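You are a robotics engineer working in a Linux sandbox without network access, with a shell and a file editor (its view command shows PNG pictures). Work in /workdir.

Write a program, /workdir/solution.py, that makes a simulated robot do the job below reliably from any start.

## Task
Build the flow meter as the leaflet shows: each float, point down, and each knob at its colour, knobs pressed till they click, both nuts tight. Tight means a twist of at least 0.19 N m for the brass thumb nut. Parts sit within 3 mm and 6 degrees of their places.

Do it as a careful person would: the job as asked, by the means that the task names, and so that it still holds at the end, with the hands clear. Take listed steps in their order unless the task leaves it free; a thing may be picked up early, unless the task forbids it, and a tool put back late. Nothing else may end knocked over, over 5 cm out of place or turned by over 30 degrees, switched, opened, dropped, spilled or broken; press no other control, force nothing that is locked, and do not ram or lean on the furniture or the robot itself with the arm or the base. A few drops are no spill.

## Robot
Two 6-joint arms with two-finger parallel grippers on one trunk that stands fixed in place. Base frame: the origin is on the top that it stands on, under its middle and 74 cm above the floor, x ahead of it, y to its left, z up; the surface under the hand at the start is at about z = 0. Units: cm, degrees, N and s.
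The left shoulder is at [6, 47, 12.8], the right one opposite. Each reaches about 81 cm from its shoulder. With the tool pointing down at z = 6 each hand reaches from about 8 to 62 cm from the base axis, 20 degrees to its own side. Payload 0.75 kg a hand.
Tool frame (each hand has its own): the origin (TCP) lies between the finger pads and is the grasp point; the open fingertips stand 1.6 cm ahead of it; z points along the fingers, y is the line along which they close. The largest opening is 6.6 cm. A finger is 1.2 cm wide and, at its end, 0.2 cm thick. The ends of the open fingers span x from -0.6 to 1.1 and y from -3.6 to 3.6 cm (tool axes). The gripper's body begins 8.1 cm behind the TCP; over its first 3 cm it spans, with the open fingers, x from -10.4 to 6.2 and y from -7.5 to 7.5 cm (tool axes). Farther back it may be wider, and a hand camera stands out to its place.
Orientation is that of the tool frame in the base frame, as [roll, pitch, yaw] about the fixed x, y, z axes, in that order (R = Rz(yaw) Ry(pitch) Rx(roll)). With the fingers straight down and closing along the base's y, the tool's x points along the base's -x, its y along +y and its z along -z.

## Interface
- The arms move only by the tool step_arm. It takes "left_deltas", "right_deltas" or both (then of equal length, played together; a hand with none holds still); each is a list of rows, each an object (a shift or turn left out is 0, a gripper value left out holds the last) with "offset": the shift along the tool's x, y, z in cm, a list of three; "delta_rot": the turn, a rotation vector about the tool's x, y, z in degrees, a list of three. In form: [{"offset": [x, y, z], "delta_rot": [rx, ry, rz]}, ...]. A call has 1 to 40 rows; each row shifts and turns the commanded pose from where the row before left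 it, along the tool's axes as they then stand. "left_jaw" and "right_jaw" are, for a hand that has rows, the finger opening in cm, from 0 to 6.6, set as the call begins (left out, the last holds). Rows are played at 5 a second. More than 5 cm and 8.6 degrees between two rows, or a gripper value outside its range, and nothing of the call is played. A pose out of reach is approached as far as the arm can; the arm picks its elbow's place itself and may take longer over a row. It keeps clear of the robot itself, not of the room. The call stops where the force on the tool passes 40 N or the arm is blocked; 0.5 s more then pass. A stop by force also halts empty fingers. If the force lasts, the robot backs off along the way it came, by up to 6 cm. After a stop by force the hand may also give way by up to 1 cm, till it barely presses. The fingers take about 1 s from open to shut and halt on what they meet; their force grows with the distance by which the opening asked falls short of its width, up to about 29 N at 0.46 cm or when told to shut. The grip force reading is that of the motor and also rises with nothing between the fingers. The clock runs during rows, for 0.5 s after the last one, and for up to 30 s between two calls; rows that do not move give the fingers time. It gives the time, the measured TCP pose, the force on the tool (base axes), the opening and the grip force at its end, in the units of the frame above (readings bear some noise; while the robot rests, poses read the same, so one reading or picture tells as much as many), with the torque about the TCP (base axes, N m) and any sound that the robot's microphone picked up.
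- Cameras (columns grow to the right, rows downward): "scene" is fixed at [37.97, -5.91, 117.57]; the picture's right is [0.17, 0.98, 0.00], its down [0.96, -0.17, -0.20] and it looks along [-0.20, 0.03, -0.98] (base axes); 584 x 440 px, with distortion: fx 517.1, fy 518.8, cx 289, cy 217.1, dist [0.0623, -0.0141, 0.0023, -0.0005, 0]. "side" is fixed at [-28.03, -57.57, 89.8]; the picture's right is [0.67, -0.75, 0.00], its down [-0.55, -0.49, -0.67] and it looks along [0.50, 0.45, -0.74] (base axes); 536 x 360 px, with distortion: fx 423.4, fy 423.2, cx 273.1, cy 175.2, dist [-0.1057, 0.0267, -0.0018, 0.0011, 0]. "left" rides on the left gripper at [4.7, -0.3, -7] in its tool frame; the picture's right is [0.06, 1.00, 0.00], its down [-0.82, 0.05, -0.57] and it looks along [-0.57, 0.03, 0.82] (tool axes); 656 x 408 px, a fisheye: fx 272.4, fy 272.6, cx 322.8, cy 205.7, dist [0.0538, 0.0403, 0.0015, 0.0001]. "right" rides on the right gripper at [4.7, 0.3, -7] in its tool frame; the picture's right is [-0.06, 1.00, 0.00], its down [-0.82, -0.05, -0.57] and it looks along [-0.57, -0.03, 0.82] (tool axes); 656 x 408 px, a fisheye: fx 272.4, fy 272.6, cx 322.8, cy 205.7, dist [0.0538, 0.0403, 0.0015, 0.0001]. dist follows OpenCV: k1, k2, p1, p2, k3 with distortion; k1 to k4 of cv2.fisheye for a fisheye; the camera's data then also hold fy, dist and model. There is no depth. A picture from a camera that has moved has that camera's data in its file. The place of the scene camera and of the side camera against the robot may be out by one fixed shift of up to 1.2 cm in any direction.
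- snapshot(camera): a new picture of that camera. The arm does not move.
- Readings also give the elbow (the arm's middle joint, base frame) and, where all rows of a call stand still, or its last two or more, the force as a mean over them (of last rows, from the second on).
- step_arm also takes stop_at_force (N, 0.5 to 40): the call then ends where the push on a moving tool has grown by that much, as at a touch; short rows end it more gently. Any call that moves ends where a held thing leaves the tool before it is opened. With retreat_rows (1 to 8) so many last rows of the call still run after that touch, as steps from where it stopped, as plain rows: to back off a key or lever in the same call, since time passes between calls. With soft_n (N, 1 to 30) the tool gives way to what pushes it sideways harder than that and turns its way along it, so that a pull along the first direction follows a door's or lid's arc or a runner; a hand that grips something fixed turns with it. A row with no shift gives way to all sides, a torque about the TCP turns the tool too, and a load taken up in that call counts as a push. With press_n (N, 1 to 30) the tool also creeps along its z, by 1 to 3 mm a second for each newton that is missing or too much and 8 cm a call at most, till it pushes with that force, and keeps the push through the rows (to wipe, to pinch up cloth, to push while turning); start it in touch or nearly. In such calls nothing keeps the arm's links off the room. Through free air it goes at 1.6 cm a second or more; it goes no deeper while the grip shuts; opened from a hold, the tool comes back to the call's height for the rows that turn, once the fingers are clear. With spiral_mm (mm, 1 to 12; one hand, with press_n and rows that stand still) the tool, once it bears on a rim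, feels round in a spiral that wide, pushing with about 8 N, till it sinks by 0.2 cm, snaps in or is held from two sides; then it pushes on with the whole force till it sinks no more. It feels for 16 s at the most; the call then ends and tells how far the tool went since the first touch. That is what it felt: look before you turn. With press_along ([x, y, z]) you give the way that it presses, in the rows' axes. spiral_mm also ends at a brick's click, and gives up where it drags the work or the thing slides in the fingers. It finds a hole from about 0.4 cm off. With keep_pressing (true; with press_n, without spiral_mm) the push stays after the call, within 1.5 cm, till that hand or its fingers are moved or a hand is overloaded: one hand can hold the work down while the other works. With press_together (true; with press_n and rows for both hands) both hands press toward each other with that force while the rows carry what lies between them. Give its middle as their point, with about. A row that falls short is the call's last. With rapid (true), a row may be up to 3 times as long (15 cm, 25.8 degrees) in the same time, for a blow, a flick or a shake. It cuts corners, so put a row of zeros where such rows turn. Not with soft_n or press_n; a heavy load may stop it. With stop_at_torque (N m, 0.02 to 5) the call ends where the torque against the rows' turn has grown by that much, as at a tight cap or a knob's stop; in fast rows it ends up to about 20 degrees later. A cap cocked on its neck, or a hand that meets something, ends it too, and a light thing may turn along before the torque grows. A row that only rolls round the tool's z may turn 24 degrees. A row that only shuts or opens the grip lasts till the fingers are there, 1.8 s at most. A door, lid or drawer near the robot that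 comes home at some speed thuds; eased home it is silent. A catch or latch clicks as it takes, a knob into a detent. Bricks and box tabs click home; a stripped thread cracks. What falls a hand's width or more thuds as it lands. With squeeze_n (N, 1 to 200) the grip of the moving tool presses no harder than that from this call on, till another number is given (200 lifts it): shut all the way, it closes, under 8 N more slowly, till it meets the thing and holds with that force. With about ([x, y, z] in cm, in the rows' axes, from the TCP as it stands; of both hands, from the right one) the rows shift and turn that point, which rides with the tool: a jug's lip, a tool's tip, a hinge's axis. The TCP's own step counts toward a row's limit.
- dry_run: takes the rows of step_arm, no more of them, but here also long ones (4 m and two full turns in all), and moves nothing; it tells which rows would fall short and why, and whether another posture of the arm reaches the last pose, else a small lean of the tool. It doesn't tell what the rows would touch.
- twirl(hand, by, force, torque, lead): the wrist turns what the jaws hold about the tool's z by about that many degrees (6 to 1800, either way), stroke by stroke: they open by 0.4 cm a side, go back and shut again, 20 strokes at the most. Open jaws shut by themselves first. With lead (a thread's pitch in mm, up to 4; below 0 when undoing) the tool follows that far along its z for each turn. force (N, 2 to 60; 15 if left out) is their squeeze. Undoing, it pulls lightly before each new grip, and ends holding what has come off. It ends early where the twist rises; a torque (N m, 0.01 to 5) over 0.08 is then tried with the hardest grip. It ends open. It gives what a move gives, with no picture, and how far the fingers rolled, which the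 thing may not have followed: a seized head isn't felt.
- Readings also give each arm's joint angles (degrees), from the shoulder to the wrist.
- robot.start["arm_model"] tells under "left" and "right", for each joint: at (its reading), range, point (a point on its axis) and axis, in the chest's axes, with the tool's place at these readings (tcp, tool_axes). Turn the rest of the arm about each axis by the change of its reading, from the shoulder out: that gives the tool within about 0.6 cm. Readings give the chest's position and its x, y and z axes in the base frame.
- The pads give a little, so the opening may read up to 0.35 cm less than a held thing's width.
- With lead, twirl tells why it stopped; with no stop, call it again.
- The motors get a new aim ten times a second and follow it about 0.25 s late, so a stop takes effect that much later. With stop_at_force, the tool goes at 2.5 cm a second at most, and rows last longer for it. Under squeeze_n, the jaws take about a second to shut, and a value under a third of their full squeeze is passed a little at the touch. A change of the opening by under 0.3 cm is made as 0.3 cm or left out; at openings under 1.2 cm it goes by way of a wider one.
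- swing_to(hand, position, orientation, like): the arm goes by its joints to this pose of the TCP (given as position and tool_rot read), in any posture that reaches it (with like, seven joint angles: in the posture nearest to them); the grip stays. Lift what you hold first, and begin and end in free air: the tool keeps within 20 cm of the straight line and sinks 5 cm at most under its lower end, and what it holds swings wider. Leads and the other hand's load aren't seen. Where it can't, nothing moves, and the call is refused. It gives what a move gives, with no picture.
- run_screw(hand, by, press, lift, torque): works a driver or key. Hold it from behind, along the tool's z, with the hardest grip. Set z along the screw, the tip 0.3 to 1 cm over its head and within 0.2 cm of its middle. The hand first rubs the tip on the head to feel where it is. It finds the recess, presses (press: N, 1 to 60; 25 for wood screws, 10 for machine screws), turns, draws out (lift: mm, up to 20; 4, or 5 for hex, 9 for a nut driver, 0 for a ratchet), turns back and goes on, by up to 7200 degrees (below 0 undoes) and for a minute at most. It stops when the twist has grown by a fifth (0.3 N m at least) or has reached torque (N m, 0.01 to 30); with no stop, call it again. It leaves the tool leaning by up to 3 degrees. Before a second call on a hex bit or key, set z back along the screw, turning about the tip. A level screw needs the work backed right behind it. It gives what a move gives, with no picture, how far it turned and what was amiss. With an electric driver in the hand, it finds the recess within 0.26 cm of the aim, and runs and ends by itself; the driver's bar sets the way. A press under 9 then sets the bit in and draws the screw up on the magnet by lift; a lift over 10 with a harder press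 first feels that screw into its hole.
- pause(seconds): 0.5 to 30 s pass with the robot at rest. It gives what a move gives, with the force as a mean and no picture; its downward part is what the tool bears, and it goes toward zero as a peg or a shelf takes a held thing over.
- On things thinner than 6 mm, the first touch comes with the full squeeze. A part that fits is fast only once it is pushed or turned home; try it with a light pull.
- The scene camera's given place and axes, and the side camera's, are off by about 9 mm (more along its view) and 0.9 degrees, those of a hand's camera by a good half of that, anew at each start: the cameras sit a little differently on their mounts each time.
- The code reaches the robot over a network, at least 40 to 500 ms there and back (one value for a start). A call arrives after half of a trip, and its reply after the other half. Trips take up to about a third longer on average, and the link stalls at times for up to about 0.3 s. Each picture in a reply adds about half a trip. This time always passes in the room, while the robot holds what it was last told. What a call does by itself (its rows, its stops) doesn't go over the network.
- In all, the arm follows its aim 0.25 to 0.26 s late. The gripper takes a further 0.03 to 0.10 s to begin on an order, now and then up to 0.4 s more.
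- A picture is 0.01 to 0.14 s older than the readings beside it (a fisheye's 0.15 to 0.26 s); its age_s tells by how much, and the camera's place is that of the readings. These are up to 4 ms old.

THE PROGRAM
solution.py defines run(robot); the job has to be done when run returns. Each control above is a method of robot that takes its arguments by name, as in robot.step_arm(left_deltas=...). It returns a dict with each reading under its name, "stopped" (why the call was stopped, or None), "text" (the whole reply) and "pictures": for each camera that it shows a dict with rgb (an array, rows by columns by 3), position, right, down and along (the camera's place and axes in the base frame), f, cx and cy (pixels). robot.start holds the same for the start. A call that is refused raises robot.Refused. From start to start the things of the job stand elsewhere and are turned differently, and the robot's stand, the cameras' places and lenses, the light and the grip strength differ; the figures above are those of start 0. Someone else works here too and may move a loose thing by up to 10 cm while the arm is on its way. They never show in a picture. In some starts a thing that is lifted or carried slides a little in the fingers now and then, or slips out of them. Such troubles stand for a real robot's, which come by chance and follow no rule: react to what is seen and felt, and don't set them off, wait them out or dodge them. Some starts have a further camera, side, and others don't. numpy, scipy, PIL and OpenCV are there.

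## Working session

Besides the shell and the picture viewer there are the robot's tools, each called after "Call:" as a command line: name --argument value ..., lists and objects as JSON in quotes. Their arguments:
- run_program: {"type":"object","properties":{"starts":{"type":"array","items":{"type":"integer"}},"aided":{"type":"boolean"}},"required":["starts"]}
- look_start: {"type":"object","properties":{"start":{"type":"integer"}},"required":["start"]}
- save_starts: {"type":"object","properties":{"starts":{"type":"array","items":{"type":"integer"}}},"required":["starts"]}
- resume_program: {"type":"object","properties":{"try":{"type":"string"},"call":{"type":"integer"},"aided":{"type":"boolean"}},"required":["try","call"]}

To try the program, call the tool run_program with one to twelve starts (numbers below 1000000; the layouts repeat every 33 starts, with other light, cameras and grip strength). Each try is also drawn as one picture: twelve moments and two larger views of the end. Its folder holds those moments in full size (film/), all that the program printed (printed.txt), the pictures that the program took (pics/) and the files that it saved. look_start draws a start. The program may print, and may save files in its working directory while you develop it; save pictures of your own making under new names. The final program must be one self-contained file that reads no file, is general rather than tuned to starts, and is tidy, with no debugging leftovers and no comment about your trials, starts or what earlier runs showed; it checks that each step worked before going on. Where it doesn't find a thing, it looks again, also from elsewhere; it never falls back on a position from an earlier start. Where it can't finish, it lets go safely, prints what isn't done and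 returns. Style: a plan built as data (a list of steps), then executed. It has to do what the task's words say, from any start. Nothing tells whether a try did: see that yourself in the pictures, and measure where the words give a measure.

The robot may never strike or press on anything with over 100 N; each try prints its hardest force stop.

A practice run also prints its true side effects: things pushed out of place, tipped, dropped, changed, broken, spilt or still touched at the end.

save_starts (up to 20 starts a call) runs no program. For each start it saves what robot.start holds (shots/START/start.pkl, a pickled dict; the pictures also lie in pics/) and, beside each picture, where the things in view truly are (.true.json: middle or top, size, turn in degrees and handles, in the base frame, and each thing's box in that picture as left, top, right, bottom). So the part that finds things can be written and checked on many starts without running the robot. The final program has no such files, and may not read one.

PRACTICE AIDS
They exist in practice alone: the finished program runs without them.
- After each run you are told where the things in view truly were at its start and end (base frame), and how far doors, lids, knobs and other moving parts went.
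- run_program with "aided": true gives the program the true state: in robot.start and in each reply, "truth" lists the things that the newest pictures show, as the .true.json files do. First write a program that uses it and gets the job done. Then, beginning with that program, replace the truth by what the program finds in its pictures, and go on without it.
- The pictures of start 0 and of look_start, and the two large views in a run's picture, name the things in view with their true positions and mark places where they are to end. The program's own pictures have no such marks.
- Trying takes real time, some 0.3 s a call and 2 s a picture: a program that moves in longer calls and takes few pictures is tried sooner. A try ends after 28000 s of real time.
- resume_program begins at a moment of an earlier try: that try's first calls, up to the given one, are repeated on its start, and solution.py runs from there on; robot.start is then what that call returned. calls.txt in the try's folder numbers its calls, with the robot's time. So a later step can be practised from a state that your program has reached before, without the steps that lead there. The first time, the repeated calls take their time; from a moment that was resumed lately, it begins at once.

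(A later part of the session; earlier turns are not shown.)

View /workdir/tmp/o_nuts.png

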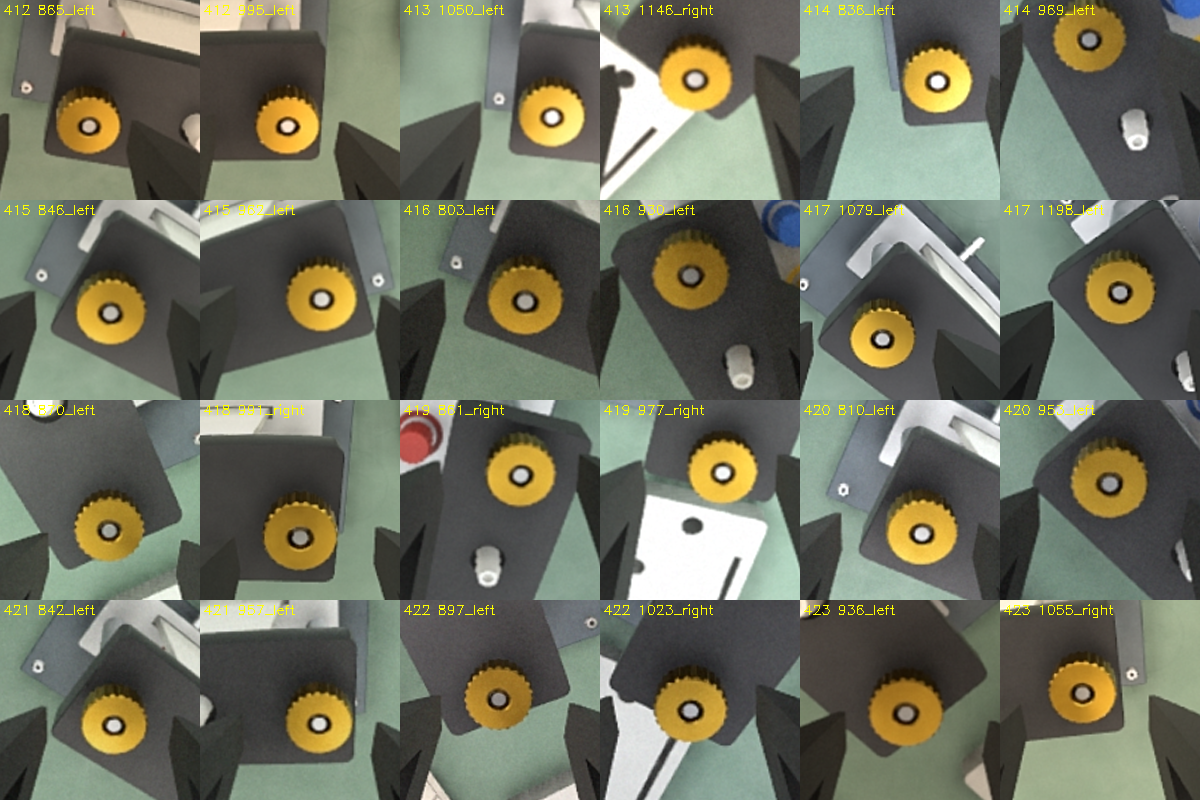

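View /workdir/tmp/o.png

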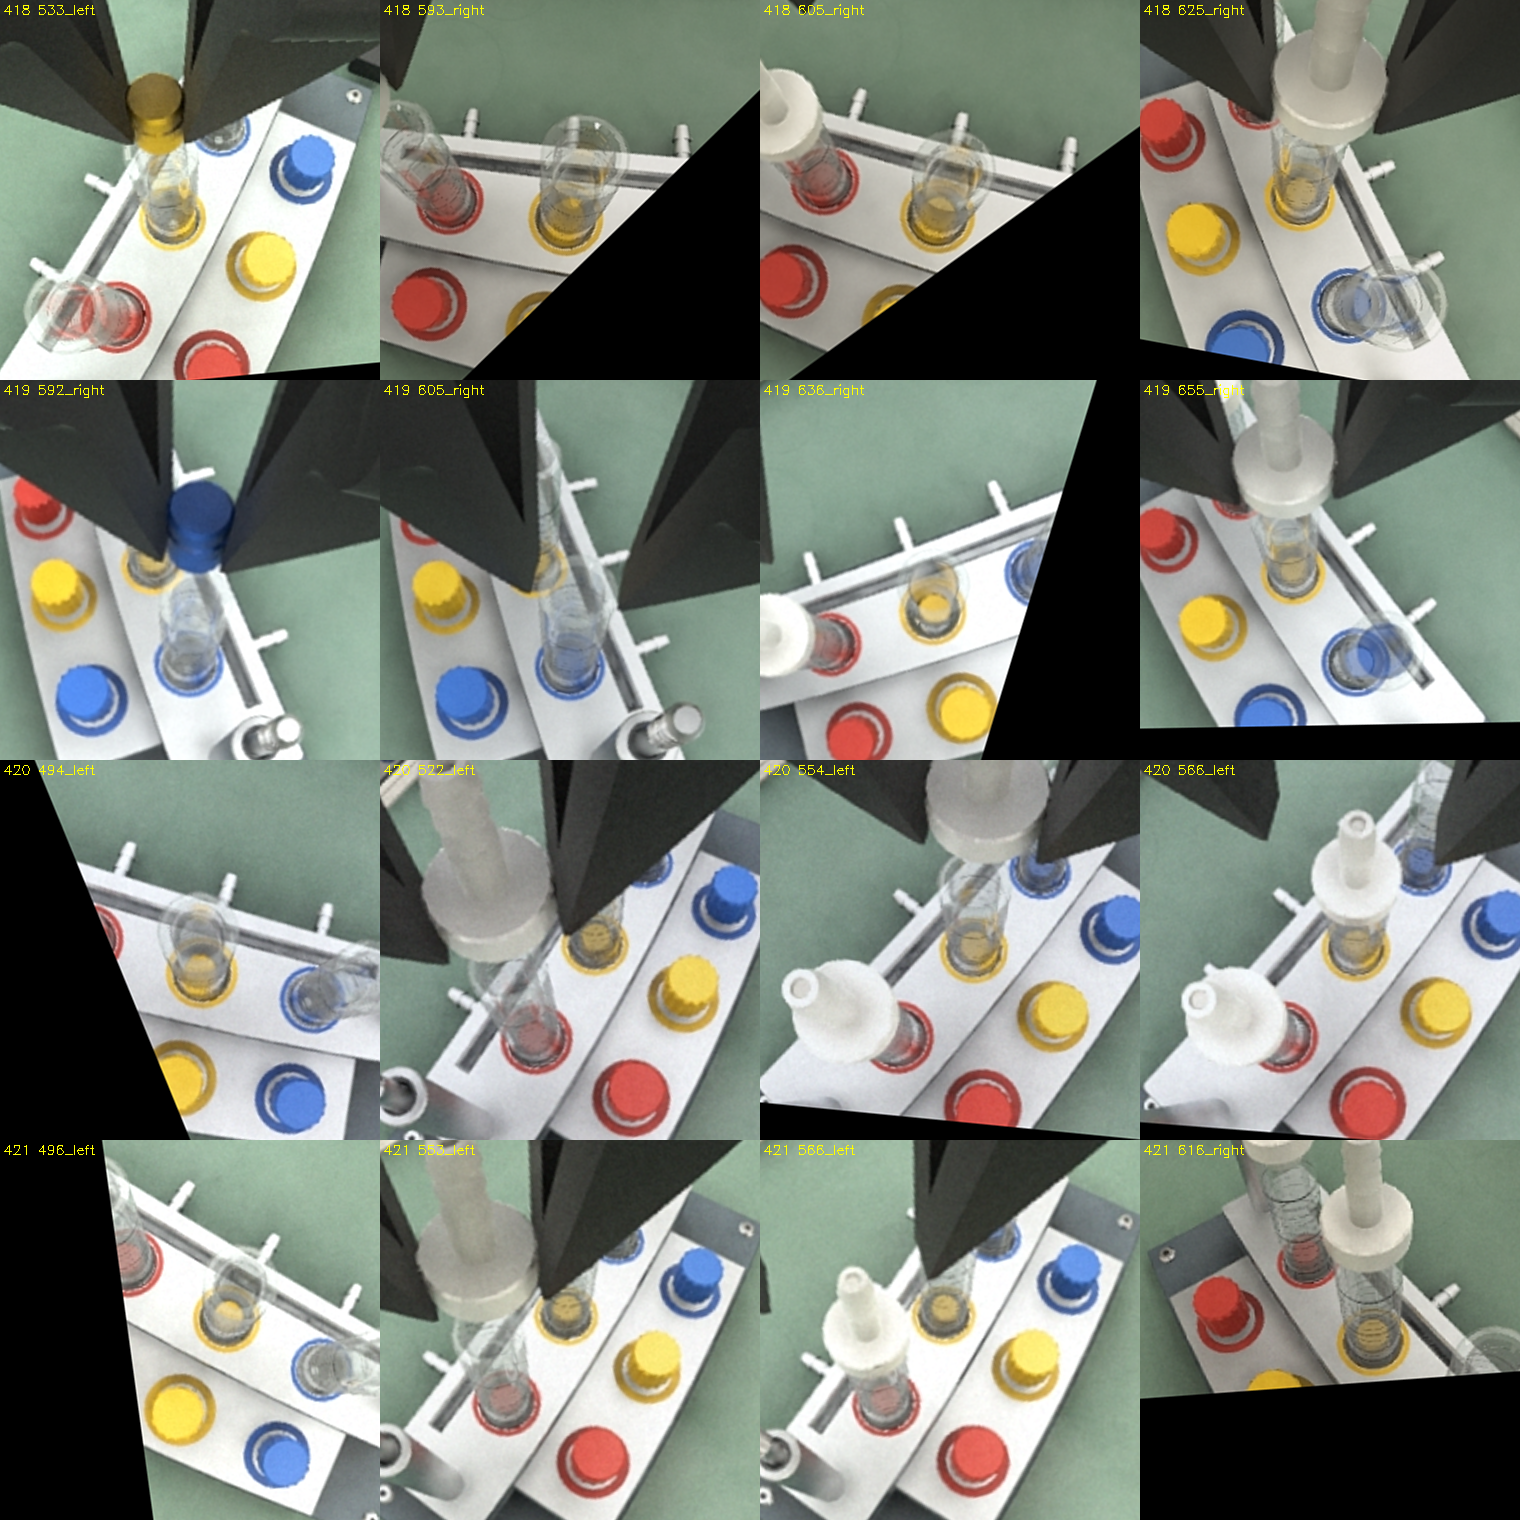

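View /workdir/tmp/o1.png

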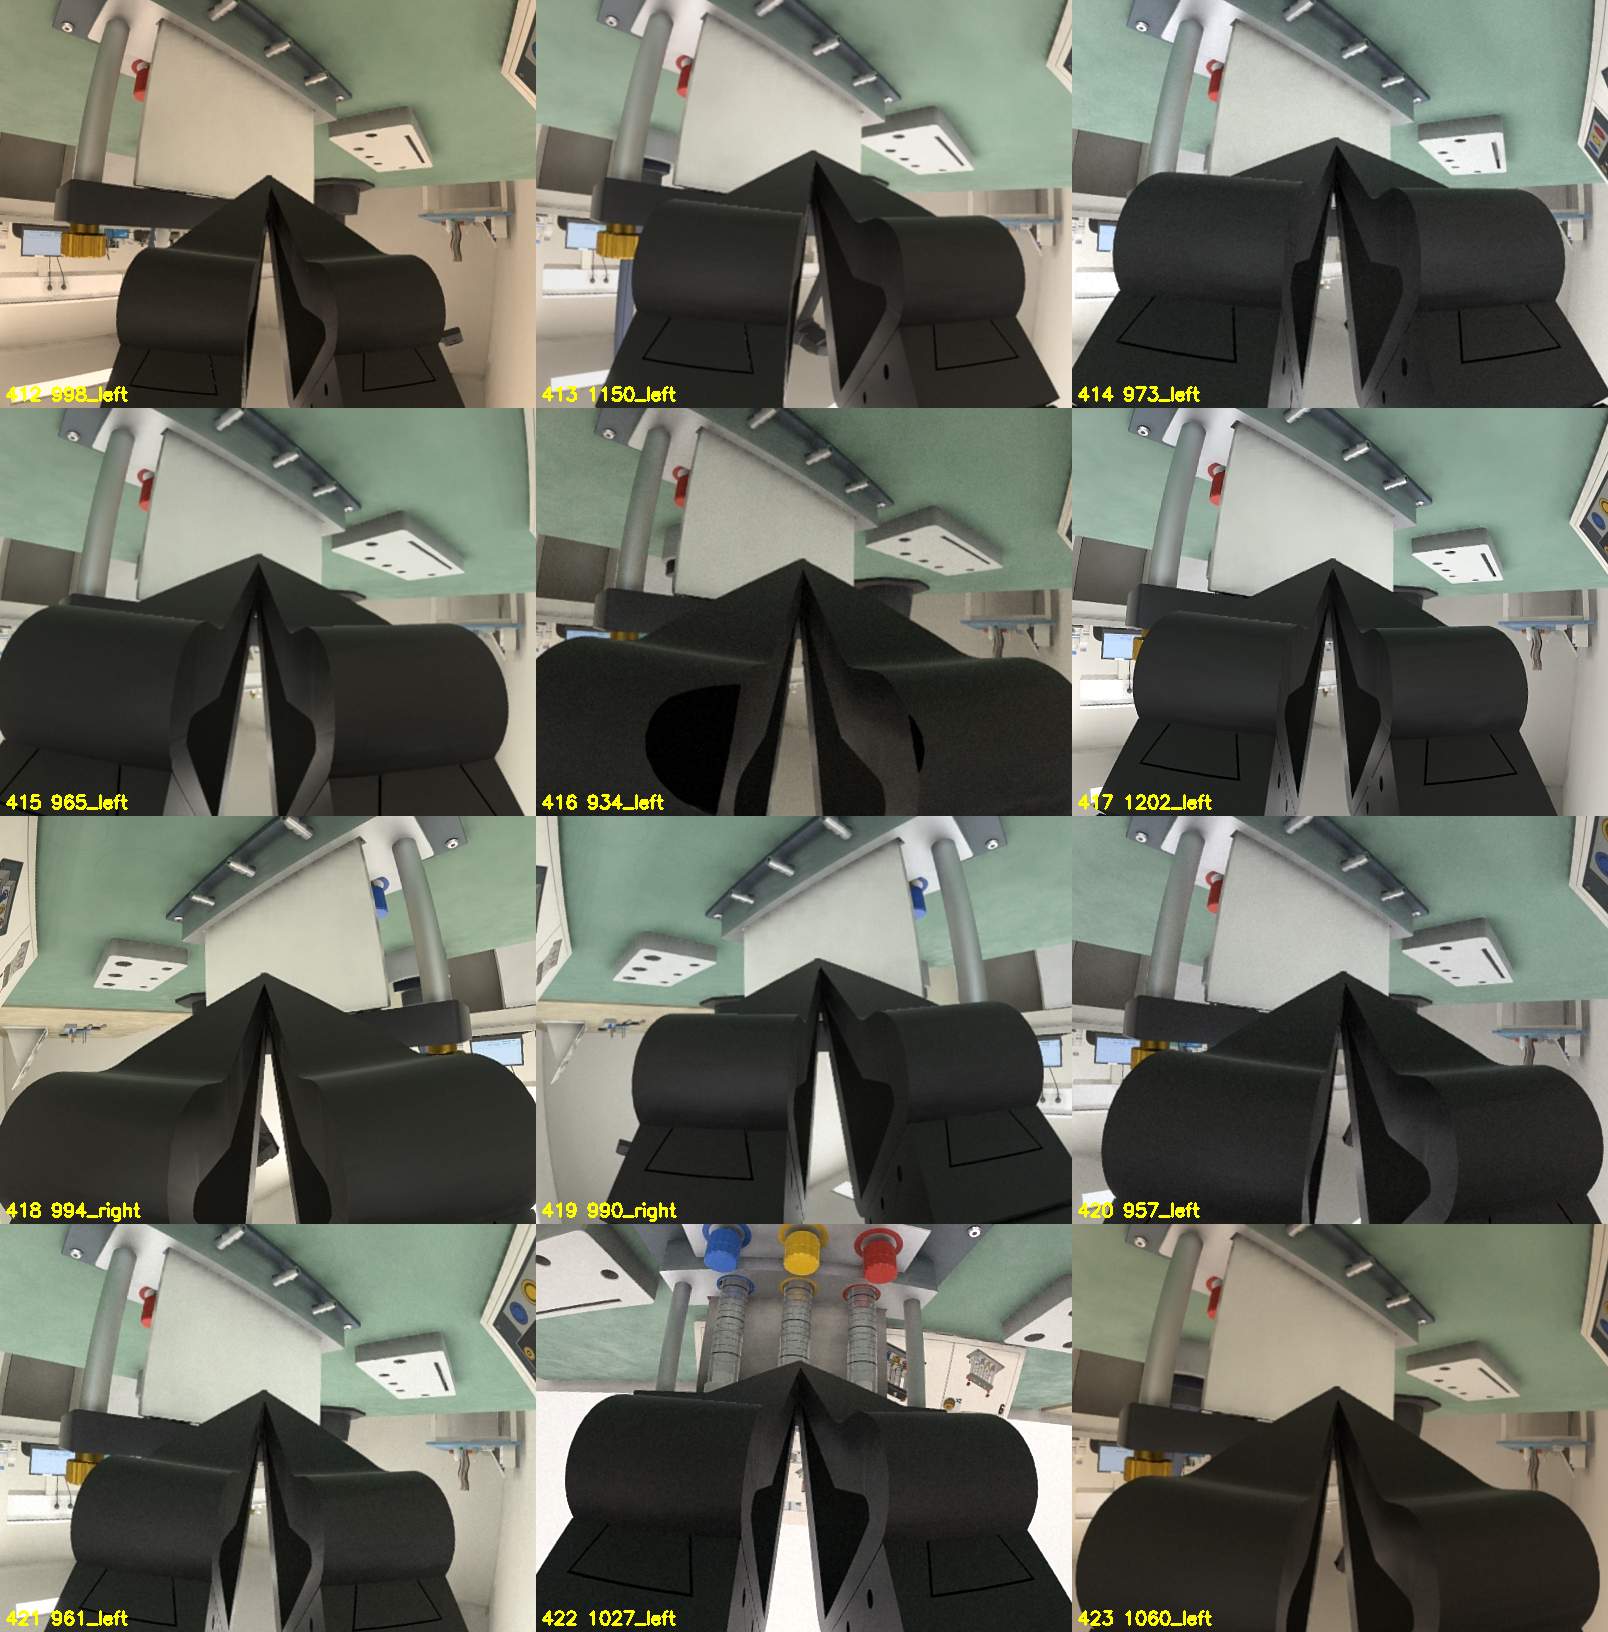

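```bash
cd /workdir && ls -d tries/* 2>/dev/null | tail -15; cat tmp/ends3.py; for s in 413 417 419 421; do echo "== $s"; cat $(ls -d */047*$s* | head -1)/printed.txt; done
```

```text
import sys,re
src=open('tmp/ends2.py').read().split("mode=sys.argv")[0]; exec(src)
ims=[]
for k in map(int,sys.argv[2:]):
    r='runs/%s_start%d'%(sys.argv[1],k); m=np.array([*M[k%33],0.]); L=list(pics(r)); pt=m+[0,0,4]
    c=[(p,v) for p,v in L if np.linalg.norm(v.given[:3,3]-pt)<26 and v.within(v.project(pt),20) and v.given[2,3]>17]
    n=len(c)
    for p,v in [c[int(f*n)] for f in (0.45,0.52,0.58,0.64)]: ims.append(crop(p,v,pt,8,380,'%d %s'%(k,p.split('/')[-1][:-4])))
cv2.imwrite('tmp/o.png',np.vstack([np.hstack(ims[i:i+4]) for i in range(0,len(ims),4)]))
== 413
yellow knob: the yellow knob is not where it was
sleeve: the grip missed the sleeve
sleeve: the sleeve is not where it was
== 417
blue knob: the blue knob is not where it was
yellow float: the yellow float is the other way round
yellow float: the yellow float is not where it was
== 419
tube: the tube does not come to rest on its seat
== 421
stopper: something is in the right hand's way
```

```bash
cd /workdir && ls; cat tmp/pic.py; cat tmp/c.py; wc solution.py
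```

```text
__pycache__
build.py
core.py
devlib.py
lib0.py
lib1.py
pics
runs
shots
solution.py
src
start0
tmp
import sys; sys.path.insert(0,'/workdir')
from devlib import load
import numpy as np, cv2
st,calls=load('/workdir/runs/'+sys.argv[1]); ims=[]
for c in map(int,sys.argv[2:]):
    n,kw,r=calls[c-1]; ims.append(cv2.putText(np.ascontiguousarray(r['pictures'][kw['camera']]['rgb'][:,:,::-1]),str(c),(5,20),0,.6,(0,255,255)))
if len(ims)%2: ims.append(0*ims[0])
cv2.imwrite('/workdir/tmp/o.png',np.vstack([np.hstack(ims[i:i+2]) for i in range(0,len(ims),2)]))
from dv import *
st,calls=load('runs/'+sys.argv[1]); a=int(sys.argv[2]); b=int(sys.argv[3]); 
for i,(n,kw,r) in enumerate(calls):
    if a<=i+1<=b:
        h='left' if 'left_deltas' in kw or kw.get('hand')=='left' else 'right' if 'right_deltas' in kw or kw.get('hand')=='right' else None
        if isinstance(r,str) or not h: print(i+1,n,r if isinstance(r,str) else ''); continue
        extra=[l for l in r['text'].splitlines() if not l.startswith(('left','right','chest','time_s'))]
        print(i+1,n,len(kw.get(h+'_deltas',[])),{k:v for k,v in kw.items() if 'deltas' not in k},r.get('time_s'),r.get(h+'_position'),r.get(h+'_contact_force'),r.get(h+'_grip_width'),*extra)
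  2309  13892 109697 solution.py
```

```bash
cd /workdir && ls runs/047_start413 runs/047_start413/film; head -5 runs/047_start413/calls.txt; wc -l runs/047_start41[379]/calls.txt runs/047_start421/calls.txt; cat tmp/ends2.py; grep -n "in the right\|hand's way\|come to rest\|grip missed\|other way round" solution.py
```

```text
runs/047_start413:
calls.txt
film
film.png
pics
printed.txt
solution.py

runs/047_start413/film:
00_0s.png
01_43s.png
02_106s.png
03_161s.png
04_279s.png
05_393s.png
06_627s.png
07_879s.png
08_1085s.png
09_1266s.png
10_1563s.png
11_1801s.png
1 4.4 s step_arm
2 10.3 s step_arm
3 18.9 s step_arm
4 22.8 s step_arm
5 23.9 s pause
 1092 runs/047_start413/calls.txt
 1144 runs/047_start417/calls.txt
  933 runs/047_start419/calls.txt
  903 runs/047_start421/calls.txt
 4072 total
import sys,glob,re,json,cv2,numpy as np
sys.path.insert(0,'/workdir')
import core
POS={(32,0):[0,3,4,14,17,22,28,30],(32,10):[1,2,7,9,11,12,15,18,19,21,24,25,31,32],(32,5):[5,26],(32,-5):[6],(22,0):[8],(27,15):[10],(27,5):[13],(27,10):[16],(22,5):[20],(32,-10):[23],(27,0):[27],(32,15):[29]}
M={k:p for p,ks in POS.items() for k in ks}
def pics(r):
    for p in sorted(glob.glob(r+'/pics/*.png'),key=lambda f:int(re.match(r'\d+',f.split('/')[-1]).group())):
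        if p.endswith(('left.png','right.png')):
            d=json.load(open(p[:-4]+'.json')); d['rgb']=np.zeros((408,656,3),np.uint8); yield p,core.View(d)
def crop(p,v,pt,half,size,label):
    im=cv2.imread(p); u=v.project(pt); far=np.linalg.norm(v.given[:3,3]-pt); h=max(int(272*half/far),25)
    up=v.project(pt+[0,0,1])-u; ang=np.degrees(np.arctan2(up[0],-up[1])) if half>4 else 0
    A=cv2.getRotationMatrix2D(tuple(map(float,u)),ang,size/2/h); A[:,2]+=np.array([size/2]*2)-u
    o=cv2.warpAffine(im,A,(size,size),flags=cv2.INTER_CUBIC); cv2.putText(o,label,(3,14),0,0.45,(0,255,255),1); return o
mode=sys.argv[2]; ims=[]
for r in sorted(glob.glob('runs/%s_*'%sys.argv[1])):
    k=int(r.split('start')[1])
    if sys.argv[3:] and str(k) not in sys.argv[3:]: continue
    m=np.array([*M[k%33],0.]); L=list(pics(r))
    if mode=='front':
        pt=m+[0,0,4.5]; c=[]
        for i,(p,v) in enumerate(L):
            d=v.given[:3,3]-pt; loc=core.apply(core.inverse(v.given),pt); u=v.project(pt)
            if d[0]<-0.45*np.linalg.norm(d) and loc[2]>0 and 90<u[0]<560 and 25<u[1]<215 and np.linalg.norm(d)<40: c.append((p,v))
        for p,v in c[-3:]: ims.append(crop(p,v,pt,9,380,'%d %s/%s'%(k,p.split('/')[-1][:-4],L[-1][0].split('/')[-1][:4])))
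    else:
        for y in (8.6,-8.6):
            pt=m+[0,y,14.2]; c=[(p,v) for p,v in L if np.linalg.norm(v.given[:3,3]-pt)<16 and np.linalg.norm(core.apply(v.given,[0,0,0])[:2]-pt[:2])<7 and v.given[2,2]<-0.7]
            p,v=c[-1]; ims.append(crop(p,v,pt,3,200,'%d %s'%(k,p.split('/')[-1][:-4])))
n=3 if mode=='front' else 6
while len(ims)%n: ims.append(0*ims[0])
cv2.imwrite('tmp/o_%s.png'%mode,np.vstack([np.hstack(ims[i:i+n]) for i in range(0,len(ims),n)]))
282:                raise Trouble(f"something is in the {self.side} hand's way")
1635:    A part that is far from upright may first have to be laid down another way round.
1719:        raise Trouble(f"the {part.shape.name} is the other way round")
1819:        raise Lost(f"the grip missed the {part.shape.name}")
1893:        raise Trouble(f"the {arm.load.part.shape.name} does not come to rest on its seat")
```

```bash
cd /workdir && sed -n 255,300p solution.py; sed -n 1625,1960p solution.py
```

```text
        path = self.divide([self.joints, *path], 3.5, 6.5, eased)
        heading = np.clip(np.diff(path, axis=0, prepend=[self.joints]) / 0.05, -1, 1)
        self.play(path + self.sag + SLACK * heading, jaw)
        self.sag = np.clip(self.sag + learn * np.abs(heading[-1]) * (path[-1] - self.joints), -2, 2)

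    def slide(self, goal, step=0.8, learn=0.7):
        """Moves the tool on a straight line to a pose."""
        count = int(norm(goal[:3, 3] - self.pose[:3, 3]) / step) + 1
        self.follow(self.joints_for(between(self.pose, goal, np.linspace(0, 1, count + 1)[1:])), learn=learn)

    def settle(self, goal, tolerance, point=(0, 0, 1), tries=8):
        """Brings a point of the tool level with and over its place at the goal.

        Each try backs off a little and comes down again, so that friction
        holds every joint from the side from which it goes on.
        """
        q, lower = self.joints_for(np.array([goal, shifted(goal, -0.5 * Z)]))
        down = np.where(lower - q < -0.01, -1, 1)
        back = q - down * [0.3, 0.6, 0.7, 0.4, 0.5, 0.4]
        sag, heights = self.sag, []
        for count in range(tries):
            miss = apply(self.pose, point) - apply(goal, point)
            heights.append(miss[2])
            if norm(miss * [1, 1, 0.5]) < tolerance * (1 + 0.1 * count):
                return
            if count > 2 and min(heights[-3:]) > 0.28 and self.reply[self.side + "_contact_force"][2] > 5:
                self.sag = sag
                raise Trouble(f"something is in the {self.side} hand's way")
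            self.follow([back, q - 0.2 * down, q], learn=0.6)

    def push(self, force, point, shift=(0, 0, 0)):
        """Aims each joint at a shift of the tool, and beyond by as much as makes a point of it bear with a force (N)."""
        q = self.joints
        levers = (apply(self.tool_at(q + 0.01 * np.eye(6)), point) - apply(self.pose, point)) / np.radians(0.01)
        beyond = np.degrees(0.01 * levers @ force / STIFFNESS) + np.nan_to_num(self.joints_for(shifted(self.pose, shift)) - q)
        beyond += SLACK * np.clip(beyond / 0.2, -1, 1)
        self.play(np.linspace(self.corrected(self.command), q + self.sag + beyond, 4)[1:])

    def grip(self, jaw):
        self.send([self.command], jaw)

    def rest(self, seconds=0.5):
        self.read(self.robot.pause(seconds=seconds))


def camera_pose(picture):
    chosen = []
    for k in np.argsort(0.2 * np.abs(y) + 0.05 * x - np.minimum(gaps, 5)):
        if len(chosen) < 3 and gaps[k] > 1.2 and all(norm((spot - spots[k])[:3, 3]) > 7 for spot in chosen):
            chosen.append(spots[k])
    return [Place(spot @ way) for spot in chosen for way in ways]


def relays(bench, part, place):
    """Moves to a stop on the mat, from which the other hand or another grip does better.

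    A part that is far from upright may first have to be laid down another way round.
    """
    def followed_by(moves, onward):
        return [replace(move, cost=move.cost + onward + 2, is_final=False) for move in moves[:7] if np.isfinite(onward)]

    def moves_via(start, stop, onward):
        return followed_by(moves_between(bench, part, start, stop), onward) if np.isfinite(onward) else []

    stands = [(stop, least_cost(moves_between(bench, part, stop.pose, place))) for stop in stops_for(bench, part, False)]
    moves = [move for stand in stands for move in moves_via(part.pose, *stand)]
    if stands and part.shape.is_round and tilt_of(part.pose) > 10 and least_cost(moves) > HARD:
        lays = [(stop, moves_between(bench, part, part.pose, stop)) for stop in stops_for(bench, part, True)]
        for stop, there in sorted((lay for lay in lays if lay[1]), key=lambda lay: least_cost(lay[1]))[:8]:
            nearest = min(stands, key=lambda stand: norm((stand[0].pose - stop.pose)[:3, 3]))
            moves += followed_by(there, least_cost(moves_via(stop.pose, *nearest)))
    return moves


def hides_its_ends(part):
    """Whether it is a knob on its side, which shows its top or its bore only once it is stood up."""
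    return part.shape in KNOBS.values() and 10 < tilt_of(part.pose) < 170


def choose_move(bench, parts, place, whim):
    """The best move for any of these parts; the greater the whim, the likelier another one."""
    moves = [move for part in parts if not hides_its_ends(part) for move in moves_between(bench, part, part.pose, place)]
    if least_cost(moves) > EASY:
        moves += [move for part in parts if part.state == "loose" for move in relays(bench, part, place)]
    for move in sorted(moves, key=lambda move: move.cost + whim * bench.chance.random())[:30]:
        bench.park(bench.other(move.arm))
        above, there = move.arm.joints_for(np.array([shifted(move.tool, LIFT * Z), move.tool]))
        way = bench.way(move.arm, above, move.opening)
        if way and move.arm.can_reach([*way, there]):
            return move
    raise Trouble(f"no hand can take the {parts[0].shape.name} to its place")


# ---------------------------------------------------------------- seeing parts from the hand

@dataclass
class Load:
    """A held part, its pose in the tool's frame, and the opening at which it is held."""
    part: Thing
    pose: np.ndarray
    width: float


def rack_of(bench, part):
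    return next(rack for rack in bench.things if any(shape is part.shape for shape, _ in RACKED.get(rack.shape, ())))


def move_rack(bench, rack, where):
    for part in bench.things:
        if part.state == "racked" and rack_of(bench, part) is rack:
            part.pose = where @ inverse(rack.pose) @ part.pose
    rack.pose = where


def locate(bench, view, part, shift, least):
    """A resting part's pose as one picture shows it. One that stands in a rack is located by the rack."""
    hiders = solids_of(bench.standing(part))
    if part.state == "racked":
        rack = rack_of(bench, part)
        spread = play_of((shift, shift, 0.05), (0.1, 0.1, 1))
        found = fit(rack.shape, rack.pose, [view], spread, solids_of(bench.standing(rack)), 300)
        if found.support > 0.55:
            move_rack(bench, rack, found.pose)
            leans = (0, -4, 4) if part.shape is PLATE else (0,)  # it may have tipped over in its slot
            found = best_of(fit(part.shape, part.pose @ pose(R=turn(Y, lean)), [view], play_of((0.05, 0.05, 0.03), 1), hiders)
                            for lean in leans)
            return found.pose if found.count else part.pose
    found = fit(part.shape, part.pose, [view], resting_play(part.shape, part.pose, shift, 3), hiders, 300)
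    if found.support < least * part.shape.clarity:
        raise Lost(f"the {part.shape.name} is not where it was")
    return found.pose if found.support > 0.4 * part.shape.clarity else part.pose


def check_way_round(bench, view, part):
    """Makes sure that a small part, whose ends look much alike from afar, is not taken by its foot for its top."""
    hiders = solids_of(bench.standing(part))
    as_thought, reversed_ = (fit(part.shape, where, [view], resting_play(part.shape, where, 0.3, 4), hiders, 600)
                             for where in (part.pose, part.shape.flipped(part.pose)))
    if reversed_.evidence > as_thought.evidence + 2:
        part.pose = reversed_.pose
        raise Trouble(f"the {part.shape.name} is the other way round")


def centred(shape, grip):
    """A part's pose in the tool's frame once the pads have set it straight between them."""
    across = unit(Y - grip[:3, 2] * grip[1, 2]) if shape.is_round else grip[:3, 0] * np.sign(grip[1, 0])
    straight = pose(PAD, turn(np.cross(across, Y), np.degrees(1))) @ pose(-PAD) @ grip
    return shifted(straight, -straight[1, 3] * Y)


def swung_by(grip, angle):
    return pose(PAD, turn(Y, angle)) @ pose(-PAD) @ grip


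def is_end_on(view, shape, where):
    """Whether a rod is seen along its axis, where its whole outline would fit any short edge."""
    return shape.is_reversible and abs(unit(apply(inverse(where), view.camera[:3, 3]) - shape.middle)[2]) > 0.975


def sight_load(bench, view, arm):
    """Corrects the held part's pose in the tool's frame; it may have slid down or swung between the pads."""
    load, hiders = arm.load, solids_of(bench.standing())
    feel_load(arm)
    if load.part.shape is PLATE:  # seen edge on, it shows neither slide nor swing
        return
    down = unit(-view.tool[2, :3] * [1, 0, 1])
    plumb = pose(PAD, np.array([np.cross(Y, down), Y, down]).T)
    shape = replace(STOPPER, paint=ANY) if load.part.shape is STOPPER else load.part.shape  # dark in the hand's shadow

    def fitted(slid, swung, along=0.25, swing=3.0):
        grip = shifted(swung_by(load.pose, swung), slid * down)
        spread = play_of((0.08, 0.04, along), (0.3, swing, 0.3), inverse(grip) @ plumb)
        return fit(shape, view.tool @ grip, [view], spread, hiders, 500)

    near = fitted(0, 0, 0.06, 1.5)
    far = best_of(fitted(slid, 0) for slid in (-0.5, 0, 0.5, 1, 1.5))
    if max(near.support, far.support) < 0.5:
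        swings = [fitted(slid, swung, 0.3, 4) for slid in (0, 0.8) for swung in range(-60, 61, 10)]
        far = best_of([far, *(found for found in swings if not is_end_on(view, shape, found.pose))])
    found = far if far.score > near.score + 0.1 else near
    if found.support > min(0.45, 0.2 + 2 * near.support):
        load.pose = inverse(view.tool) @ found.pose


def has_slipped(arm):
    return arm.opening < 0.3 * arm.load.width


def feel_load(arm):
    if has_slipped(arm):
        raise Lost(f"the {arm.load.part.shape.name} has slipped out of the fingers")


def sight_meter_again(bench, view):
    """The correction that takes the meter to where this picture shows it."""
    hiders = solids_of([*bench.standing(bench.meter), *bench.held(*bench.arms)])
    found = fit(METER, bench.meter.pose, [view], play_of(0.12 if view.arm.load else 0.25, 0.3), hiders, 300)
    return found.pose @ inverse(bench.meter.pose) if found.support > 0.5 else pose()


# ---------------------------------------------------------------- picking and placing

TIP = np.array([0.2, 0, FINGERTIP])


def raised(arm, tool, height):
    """Joint angles for a tool pose lifted by a height."""
    q = arm.joints_for(shifted(tool, height * Z))
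    if arm.leeway(q) < 0:
        raise Trouble(f"the {arm.side} arm can't reach")
    return q


def draw_from_foot(arm):
    """Draws a part that reaches into the drum round the arm's foot out of it, where it would catch on the way up."""
    balls = filling(arm.load.part.shape, arm.pose @ arm.load.pose)
    away = (balls[:, :3] - arm.shoulder) * [1, 1, 0]
    within = DRUM_RADIUS + balls[:, 3] - norm(away, axis=1)
    if within.max() > 1:
        arm.slide(shifted(arm.pose, within.max() * unit(away[within.argmax()]) + 0.6 * Z), step=0.4)


def pick(bench, move):
    part, arm = move.part, move.arm
    part.pose = move.start
    bench.travel(arm, raised(arm, part.pose @ inverse(move.grip), LIFT), jaw=move.opening)
    view = bench.look(arm)
    located = locate(bench, view, part, 0.3, 0.45)
    if part.shape in LOOSE and part.shape is not STOPPER:
        check_way_round(bench, view, part)
    part.pose = located
    goal = part.pose @ inverse(move.grip)
    arm.slide(shifted(goal, 1.5 * Z))
    arm.settle(shifted(goal, 1.5 * Z), 0.2)
    arm.slide(goal, step=0.4)
    arm.settle(goal, 0.12)
    part.pose = locate(bench, bench.look(arm), part, 0.15, 0.2)
    arm.grip(0)
    if arm.opening < 0.12:
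        part.state = "missing"
        raise Lost(f"the grip missed the {part.shape.name}")
    part.state, arm.load = "held", Load(part, centred(part.shape, inverse(arm.pose) @ part.pose), arm.opening)
    draw_from_foot(arm)
    arm.slide(shifted(arm.pose, LIFT * Z))
    sight_load(bench, bench.look(arm), arm)
    if bench.gap(arm, bench.balls(arm)) < 0.3:
        bench.rise(arm)


def height_over(arm, goal):
    """How far the held part is above a pose."""
    return (arm.pose @ arm.load.pose)[2, 3] - goal[2, 3]


def over(arm, goal, height):
    """The tool's pose that holds the part at a height above a pose."""
    return shifted(goal, height * Z) @ inverse(arm.load.pose)


def suited(bench, arm, place):
    """The place, turned as suits the present grip best."""
    part = arm.load.part
    costs = put_costs(bench, arm, part, place, arm.load.pose[None])[0]
    if not np.isfinite(costs).any():
        raise Trouble(f"the {part.shape.name} is held awkwardly")
    return replace(place, pose=alike(part.shape, place.pose)[costs.argmin()])


def line_up(bench, arm, place):
    """Brings the held part down over its place by stages; gives the place as the hand's camera sees it."""
    bench.travel(arm, raised(arm, over(arm, place.pose, 0), place.entry + 2.5))
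    for height in (1.0, 0.3):
        view, grip = bench.look(arm), arm.load.pose
        sight_load(bench, view, arm)
        if norm(twist_of(inverse(grip) @ arm.load.pose) / [0.3, 0.3, 0.3, 4, 4, 4]) > 1:
            return line_up(bench, arm, suited(bench, arm, place))
        goal = (sight_meter_again(bench, view) if place.entry else pose()) @ place.pose
        arm.slide(over(arm, goal, place.entry + height), step=0.4)
    return goal


def bear_down(arm, goal, height, force=2.5):
    """Lowers the held part to a height over a pose with a light force (N); tells whether it got there."""
    for _ in range(5):
        above = height_over(arm, goal) - height
        if above > 0:
            arm.push(-force * Z, arm.load.pose[:3, 3], -min(above + 0.05, 0.3) * Z)
        if height_over(arm, goal) - height > above - 0.06:
            break
    return height_over(arm, goal) < height


def enter(bench, arm, goal, entry):
    """Sets the part's foot into or over what takes it; after a miss it allows for the hand's drift, and searches round."""
    depth, drift = min(entry, 0.75), np.zeros(3)
    for aside in (0 * X, 0 * X, 0 * X, *(0.1 * turn(Z, np.arange(180, 900, 144)) @ X)):
        aim = shifted(goal, aside - drift)
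        arm.settle(over(arm, aim, entry + 0.25), 0.06, arm.load.pose[:3, 3])
        arm.slide(over(arm, aim, entry - depth), step=0.3, learn=0)
        drift += 0.5 * (np.clip((arm.pose @ arm.load.pose - aim)[:3, 3], -0.2, 0.2) * [1, 1, 0] - drift)
        if bear_down(arm, goal, entry - 0.6 * depth) and norm((arm.pose @ arm.load.pose - goal)[:2, 3]) < 0.7:
            return
        arm.slide(over(arm, goal, entry + 0.8), learn=0)
        sight_load(bench, bench.look(arm), arm)
    raise Trouble(f"the {arm.load.part.shape.name} does not go in")


def bring_home(bench, arm, goal):
    """Takes the part the last of the way down to its seat."""
    if not bear_down(arm, goal, 0.1) and not bear_down(arm, goal, 0.25, 6):
        arm.push(-1 * Z, arm.load.pose[:3, 3])
    if abs(height_over(arm, goal)) > 0.45:
        sight_load(bench, bench.look(arm), arm)
    if height_over(arm, goal) > 0.45:
        raise Trouble(f"the {arm.load.part.shape.name} does not come to rest on its seat")


def let_go(arm, where, state, aside=(0, 0, 0)):
    feel_load(arm)
    part, arm.load = arm.load.part, None
    part.pose, part.state = where, state
    step = arm.joints_for(shifted(arm.pose, aside)) - arm.joints
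    arm.play([arm.corrected(arm.command) + step + SLACK * np.clip(step / 0.1, -1, 1)], release_opening(part.shape))


def set_down(bench, arm, place):
    """Stands or lays the held part on the mat."""
    goal = line_up(bench, arm, place)
    arm.settle(over(arm, goal, 0.25), 0.15)
    arm.slide(over(arm, goal, -0.05), step=0.2, learn=0)
    bear_down(arm, goal, -0.1, 1.5)
    let_go(arm, goal, "loose")
    bench.rise(arm)


def insert(bench, arm, step, place):
    goal = line_up(bench, arm, place)
    enter(bench, arm, goal, place.entry)
    if height_over(arm, goal) > 0.6:
        arm.slide(over(arm, goal, 0.1), learn=0)
    if not step.fall and height_over(arm, goal) > 0.2:
        bring_home(bench, arm, goal)
    let_go(arm, goal @ inverse(place.pose) @ step.seat_in(bench.meter), "released", place.aside)
    bench.rise(arm)


# ---------------------------------------------------------------- the backing plate

def post_witness(bench, witness, where):
    """Sends a free hand to where its camera has the back of the plate at this pose, or else its face, in view."""
    options = postures_facing(witness, apply(where, 2.5 * Z), np.arange(0, 61, 10.0), np.arange(18, 34, 3.0))
    space = bench.space(witness, hand_balls(0), added=[Thing(PLATE, where), bench.unseen])
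    options = options[space.clearance(options) > 2.8]
    if not len(options):
        raise Trouble("the free hand can't get a view of the slot")
    rays = (inverse(bench.meter.pose) @ witness.tool_at(options) @ witness.mount)[:, :3, 3] - (SLOT_X, 0, DECK)
    back, up = unit(rays[:, :2])[:, 0], unit(rays)[:, 2]
    costs = (np.abs(np.maximum(back, -0.5 * back) - 0.68) + np.abs(up - 0.52) + norm(rays, axis=1) / 100
             + np.abs(options[:, 3]) / 500)
    bench.travel(witness, *options[np.argsort(costs)[:12]], jaw=0)


def sight_plate(bench, arm, skew):
    """Corrects the held plate's pose by the other hand's camera, to which the meter seems moved by skew."""
    view = bench.look(bench.other(arm))
    feel_load(arm)
    guess, hiders = skew @ arm.pose @ arm.load.pose, solids_of(bench.standing())
    spread = play_of((0.1, 0.1, 0.3), (2.5, 0.4, 0.4), pose(apply(inverse(arm.load.pose), PAD)))
    near, far = (fit(PLATE, shifted(guess, -slid * Z), [view], spread, hiders, 1500) for slid in (0, 0.9))
    found = far if far.score > near.score + 0.05 else near
    if found.support > 0.4:
        arm.load.pose = inverse(skew @ arm.pose) @ found.pose


def left_corner(bench, arm):
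    """The held plate's lower left corner in the meter's frame."""
    corners = apply(inverse(bench.meter.pose) @ arm.pose @ arm.load.pose, [(0, -7, 0), (0, 7, 0)])
    return corners[corners[:, 1].argmax()]


def slot_in(bench, arm, step, place):
    """Sets the slanted plate's low corner into the slot and draws it to the slot's end, so that the rest falls in."""
```

```bash
cd /workdir && grep -v " step_arm$\| snapshot$\| pause$\| dry_run$" runs/047_start421/calls.txt | head -40; ls runs/047_start421/pics | head -20; ls runs/047_start421/pics | wc -l
```

```text
000_left.json
000_left.png
000_right.json
000_right.png
000_scene.json
000_scene.png
000_side.json
000_side.png
009_left.json
009_left.png
013_left.json
013_left.png
018_left.json
018_left.png
022_left.json
022_left.png
025_left.json
025_left.png
029_left.json
029_left.png
326
```

```bash
cd /workdir && cat > tmp/sheet.py <<'E'
import sys,glob,re,cv2,numpy as np
r,a,b=sys.argv[1],int(sys.argv[2]),int(sys.argv[3]); w=int(sys.argv[4]) if sys.argv[4:] else 6
fs=sorted((int(re.match(r'\d+',f.split('/')[-1]).group()),f) for f in glob.glob('runs/%s/pics/*.png'%r))
ims=[]
for n,f in fs:
    if a<=n<=b and f.endswith(('left.png','right.png')):
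        im=cv2.imread(f)[:300,110:540]; s=1560//w; im=cv2.resize(im,(s,int(s*300/430)),interpolation=cv2.INTER_AREA)
        cv2.putText(im,f.split('/')[-1][:-4],(3,14),0,0.5,(0,255,255),1); ims.append(im)
while len(ims)%w: ims.append(0*ims[0])
cv2.imwrite('tmp/o.png',np.vstack([np.hstack(ims[i:i+w]) for i in range(0,len(ims),w)])); print(len(ims))
E
sed -n '/^PLAN/,/^]/p' solution.py; python3 tmp/sheet.py 047_start413 210 480 8
```

```text
PLAN = (
    [Step(KNOBS[colour], (KNOB_X, y, DECK - 0.6), 1.1, finish=click, proud=0.6) for colour, y in COLOUR_Y.items()]
    + [Step(SLEEVE, (0, y, DECK - 0.05), ROD_TOP - DECK + 0.05, fall=0.3, shown=0.55) for y in (ROD_Y, -ROD_Y)]
    + [Step(TUBE, (0, y, TUBE_FOOT), 1.5, shown=0.35) for y in COLOUR_Y.values()]
    + [Step(FLOATS[colour], (0, y, TUBE_FOOT), TUBE.height, fall=8.0) for colour, y in COLOUR_Y.items()]
    + [Step(STOPPER, (0, y, TUBE_TOP - 0.88), 0.88) for y in COLOUR_Y.values()]
    + [Step(PLATE, PLATE_SEAT, 2.2, put=slot_in, fall=1.45, slant=(-9, 1.5, 0), aside=0.25)]
    + [Step(BAR, (0, 0, BAR_FOOT), ROD_TOP - BAR_FOOT)]
    + [Step(NUT, (0, y, NUT_FOOT), ROD_TOP - NUT_FOOT, finish=tighten, fall=0.6, proud=0.6)
       for y in (ROD_Y, -ROD_Y)]
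    + [Step(PLATE, PLATE_SEAT, 2.2, finish=stand_upright)])


# ---------------------------------------------------------------- carrying out the plan

ATTEMPTS = 9


def fetch(bench, shape, place, whim):
    """Takes a part into a hand that can bring it to its place; gives that arm."""
    for _ in range(5):
        parts = [part for part in bench.things if part.shape is shape and part.state in ("loose", "racked")]
        if not parts:
            raise Lost(f"no {shape.name} is to be seen")
        in_the_way = [part for part in parts if norm((part.pose - place.pose)[:2, 3]) < 1.5]
        move = choose_move(bench, in_the_way or parts, place, whim)
        pick(bench, move)
        if move.is_final:
            return move.arm
        set_down(bench, move.arm, move.place)
    raise Trouble(f"no good grip on the {shape.name} is found")


def looks_at(bench, part):
    """Pictures of a placed part, one at a time: from where the nearer hand is, then from the meter's front or back."""
    arm = min(bench.arms, key=lambda arm: norm(arm.pose[:3, 3] - part.middle))
    yield bench.look(bench.other(arm) if part.shape is PLATE else arm)
    postures = postures_round(bench, arm, part.middle, 8)
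    for q in sorted(postures, key=lambda q: -abs((inverse(bench.meter.pose) @ arm.tool_at(q) @ arm.mount)[0, 3] - SLOT_X))[:3]:
        bench.travel(arm, q)
        yield bench.look(arm)


def misplacements_of(part):
    """The poses in which the plate stays if it misses its slot's end: on both corners, or with one of them in the slot."""
    return [part.pose @ pose((0, side * along, rise), turn(X, side * slant)) for side in (1, -1) for along in (0.5, 1.3, 2.1, 2.9)
            for rise, slant in ((1.1, 0), (0.55, 4.5))] if part.shape is PLATE else []


def socket_is_bare(view, tube):
    """Whether a tube's socket looks as dark, beside the deck, as it does with no glass before it."""
    rings = [apply(tube.pose, ring(0, 0, DECK - TUBE_FOOT, radius, ANY)[:, :3]) for radius in (0.7, 1.7)]
    within, around = np.median(sample(view.blurred, view.project(np.array(rings))).mean(-1), axis=1)
    return within < 0.39 * around


def check_seat(bench, step, part):
    hiders = solids_of([thing for thing in bench.standing(part) if thing.shape is not TUBE])
    spread = play_of((0.1, 0.1, 0.3), 1.5) if part.shape.is_round else play_of((0.1, 0.25, 0.3), (2.5, 1.5, 1))
    best = UNSEEN
    for view in looks_at(bench, part):
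        found = best_of(fit(part.shape, where, [view], spread, hiders, 600) for where in (part.pose, *misplacements_of(part)))
        is_shown = found.support > step.shown and found.count > max(6, 2.5 * part.shape.height)
        if is_shown and not (part.shape is TUBE and socket_is_bare(view, part)):
            if step.is_seated(Thing(part.shape, found.pose), bench.meter):
                part.state = "placed"
                return
            best = best_of([best, found])
    if best.count:
        part.pose, part.state = best.pose, "loose"
        raise Trouble(f"the {part.shape.name} does not sit in its place")
    part.state = "missing"
    raise Lost(f"the {part.shape.name} is not to be seen in its place")


def clear_hands(bench):
    """Lifts both hands clear after a mishap; tells whether one has lost what it held."""
    dropped = False
    for arm in bench.arms:
        arm.rest()
        if arm.load and has_slipped(arm):
            part = arm.load.part
            part.pose, part.state, arm.load, dropped = arm.pose @ arm.load.pose, "missing", None, True
        if not arm.load and 0.12 < arm.opening and arm.jaw == 0:
            arm.grip(arm.opening + 1)
        bench.rise(arm, 0.5)
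    return dropped


def put_aside(bench, arm):
    """Sets what the hand holds down on the mat."""
    part = arm.load.part
    for stop in stops_for(bench, part, False) + stops_for(bench, part, True):
        if np.isfinite(put_costs(bench, arm, part, stop, arm.load.pose[None])).any():
            return set_down(bench, arm, suited(bench, arm, stop))
    raise Trouble(f"there is no room to put the {part.shape.name} down")


def recover(bench, step, mishap, attempt):
    """Gets ready for another attempt at a step; gives its part if that has found its seat by itself."""
    if clear_hands(bench) or isinstance(mishap, Lost):
        look_again(bench, attempt, [(step.shape, step.seat_in(bench.meter))])
        for part in bench.things:
            if part.state == "loose" and step.is_seated(part, bench.meter):
                part.pose, part.state = step.seat_in(bench.meter), "placed"
                return part
    for arm in bench.arms:
        if arm.load and step.shape is not PLATE:
            costs = put_costs(bench, arm, arm.load.part, step.place(bench.meter), arm.load.pose[None])
            if attempt % 3 == 0 or costs.min() > 4 * EASY:
                put_aside(bench, arm)
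    return None


def carry_out(bench, step):
    place, mishap = step.place(bench.meter), None
    part = next((part for part in bench.things if part.state == "placed" and step.is_seated(part, bench.meter)), None)
    for attempt in range(ATTEMPTS):
        try:
            if mishap:
                part = recover(bench, step, mishap, attempt) or part
            if part is None or part.state not in ("released", "placed"):
                arm = next((arm for arm in bench.arms if arm.load), None) or fetch(bench, step.shape, place, 2 * attempt)
                part = arm.load.part
                step.put(bench, arm, step, suited(bench, arm, place))
            if part.state == "released":
                check_seat(bench, step, part)
            if step.finish:
                step.finish(bench, part)
            return
        except (Trouble, bench.robot.Refused) as trouble:
            print(f"{step.shape.name}: {trouble}")
            mishap = trouble
            if part and part.state == "placed":
                part.state = "released"  # to be looked at anew
    raise Trouble(mishap)


def get_to_know(bench):
    for attempt in range(3):
        try:
            return explore(bench, attempt)
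        except (Trouble, bench.robot.Refused) as trouble:
            print(f"survey: {trouble}")
    raise Trouble("the table could not be surveyed")


def withdraw(bench, arm):
    """Leaves the hand empty and out of the way."""
    for _ in range(3):
        try:
            if arm.load:
                clear_hands(bench)
            if arm.load:
                put_aside(bench, arm)
            bench.rise(arm, 0.5)
            return bench.park(arm)
        except (Trouble, bench.robot.Refused) as trouble:
            print(f"withdrawing: {trouble}")


def run(robot):
    bench, left = Bench(robot), list(PLAN)
    try:
        get_to_know(bench)
        while left:
            carry_out(bench, left[0])
            left.pop(0)
    except Trouble as trouble:
        print(f"Stopped, because {trouble}. Not done: {', '.join(step.shape.name for step in left)}.")
    for arm in bench.arms:
        withdraw(bench, arm)
64
```

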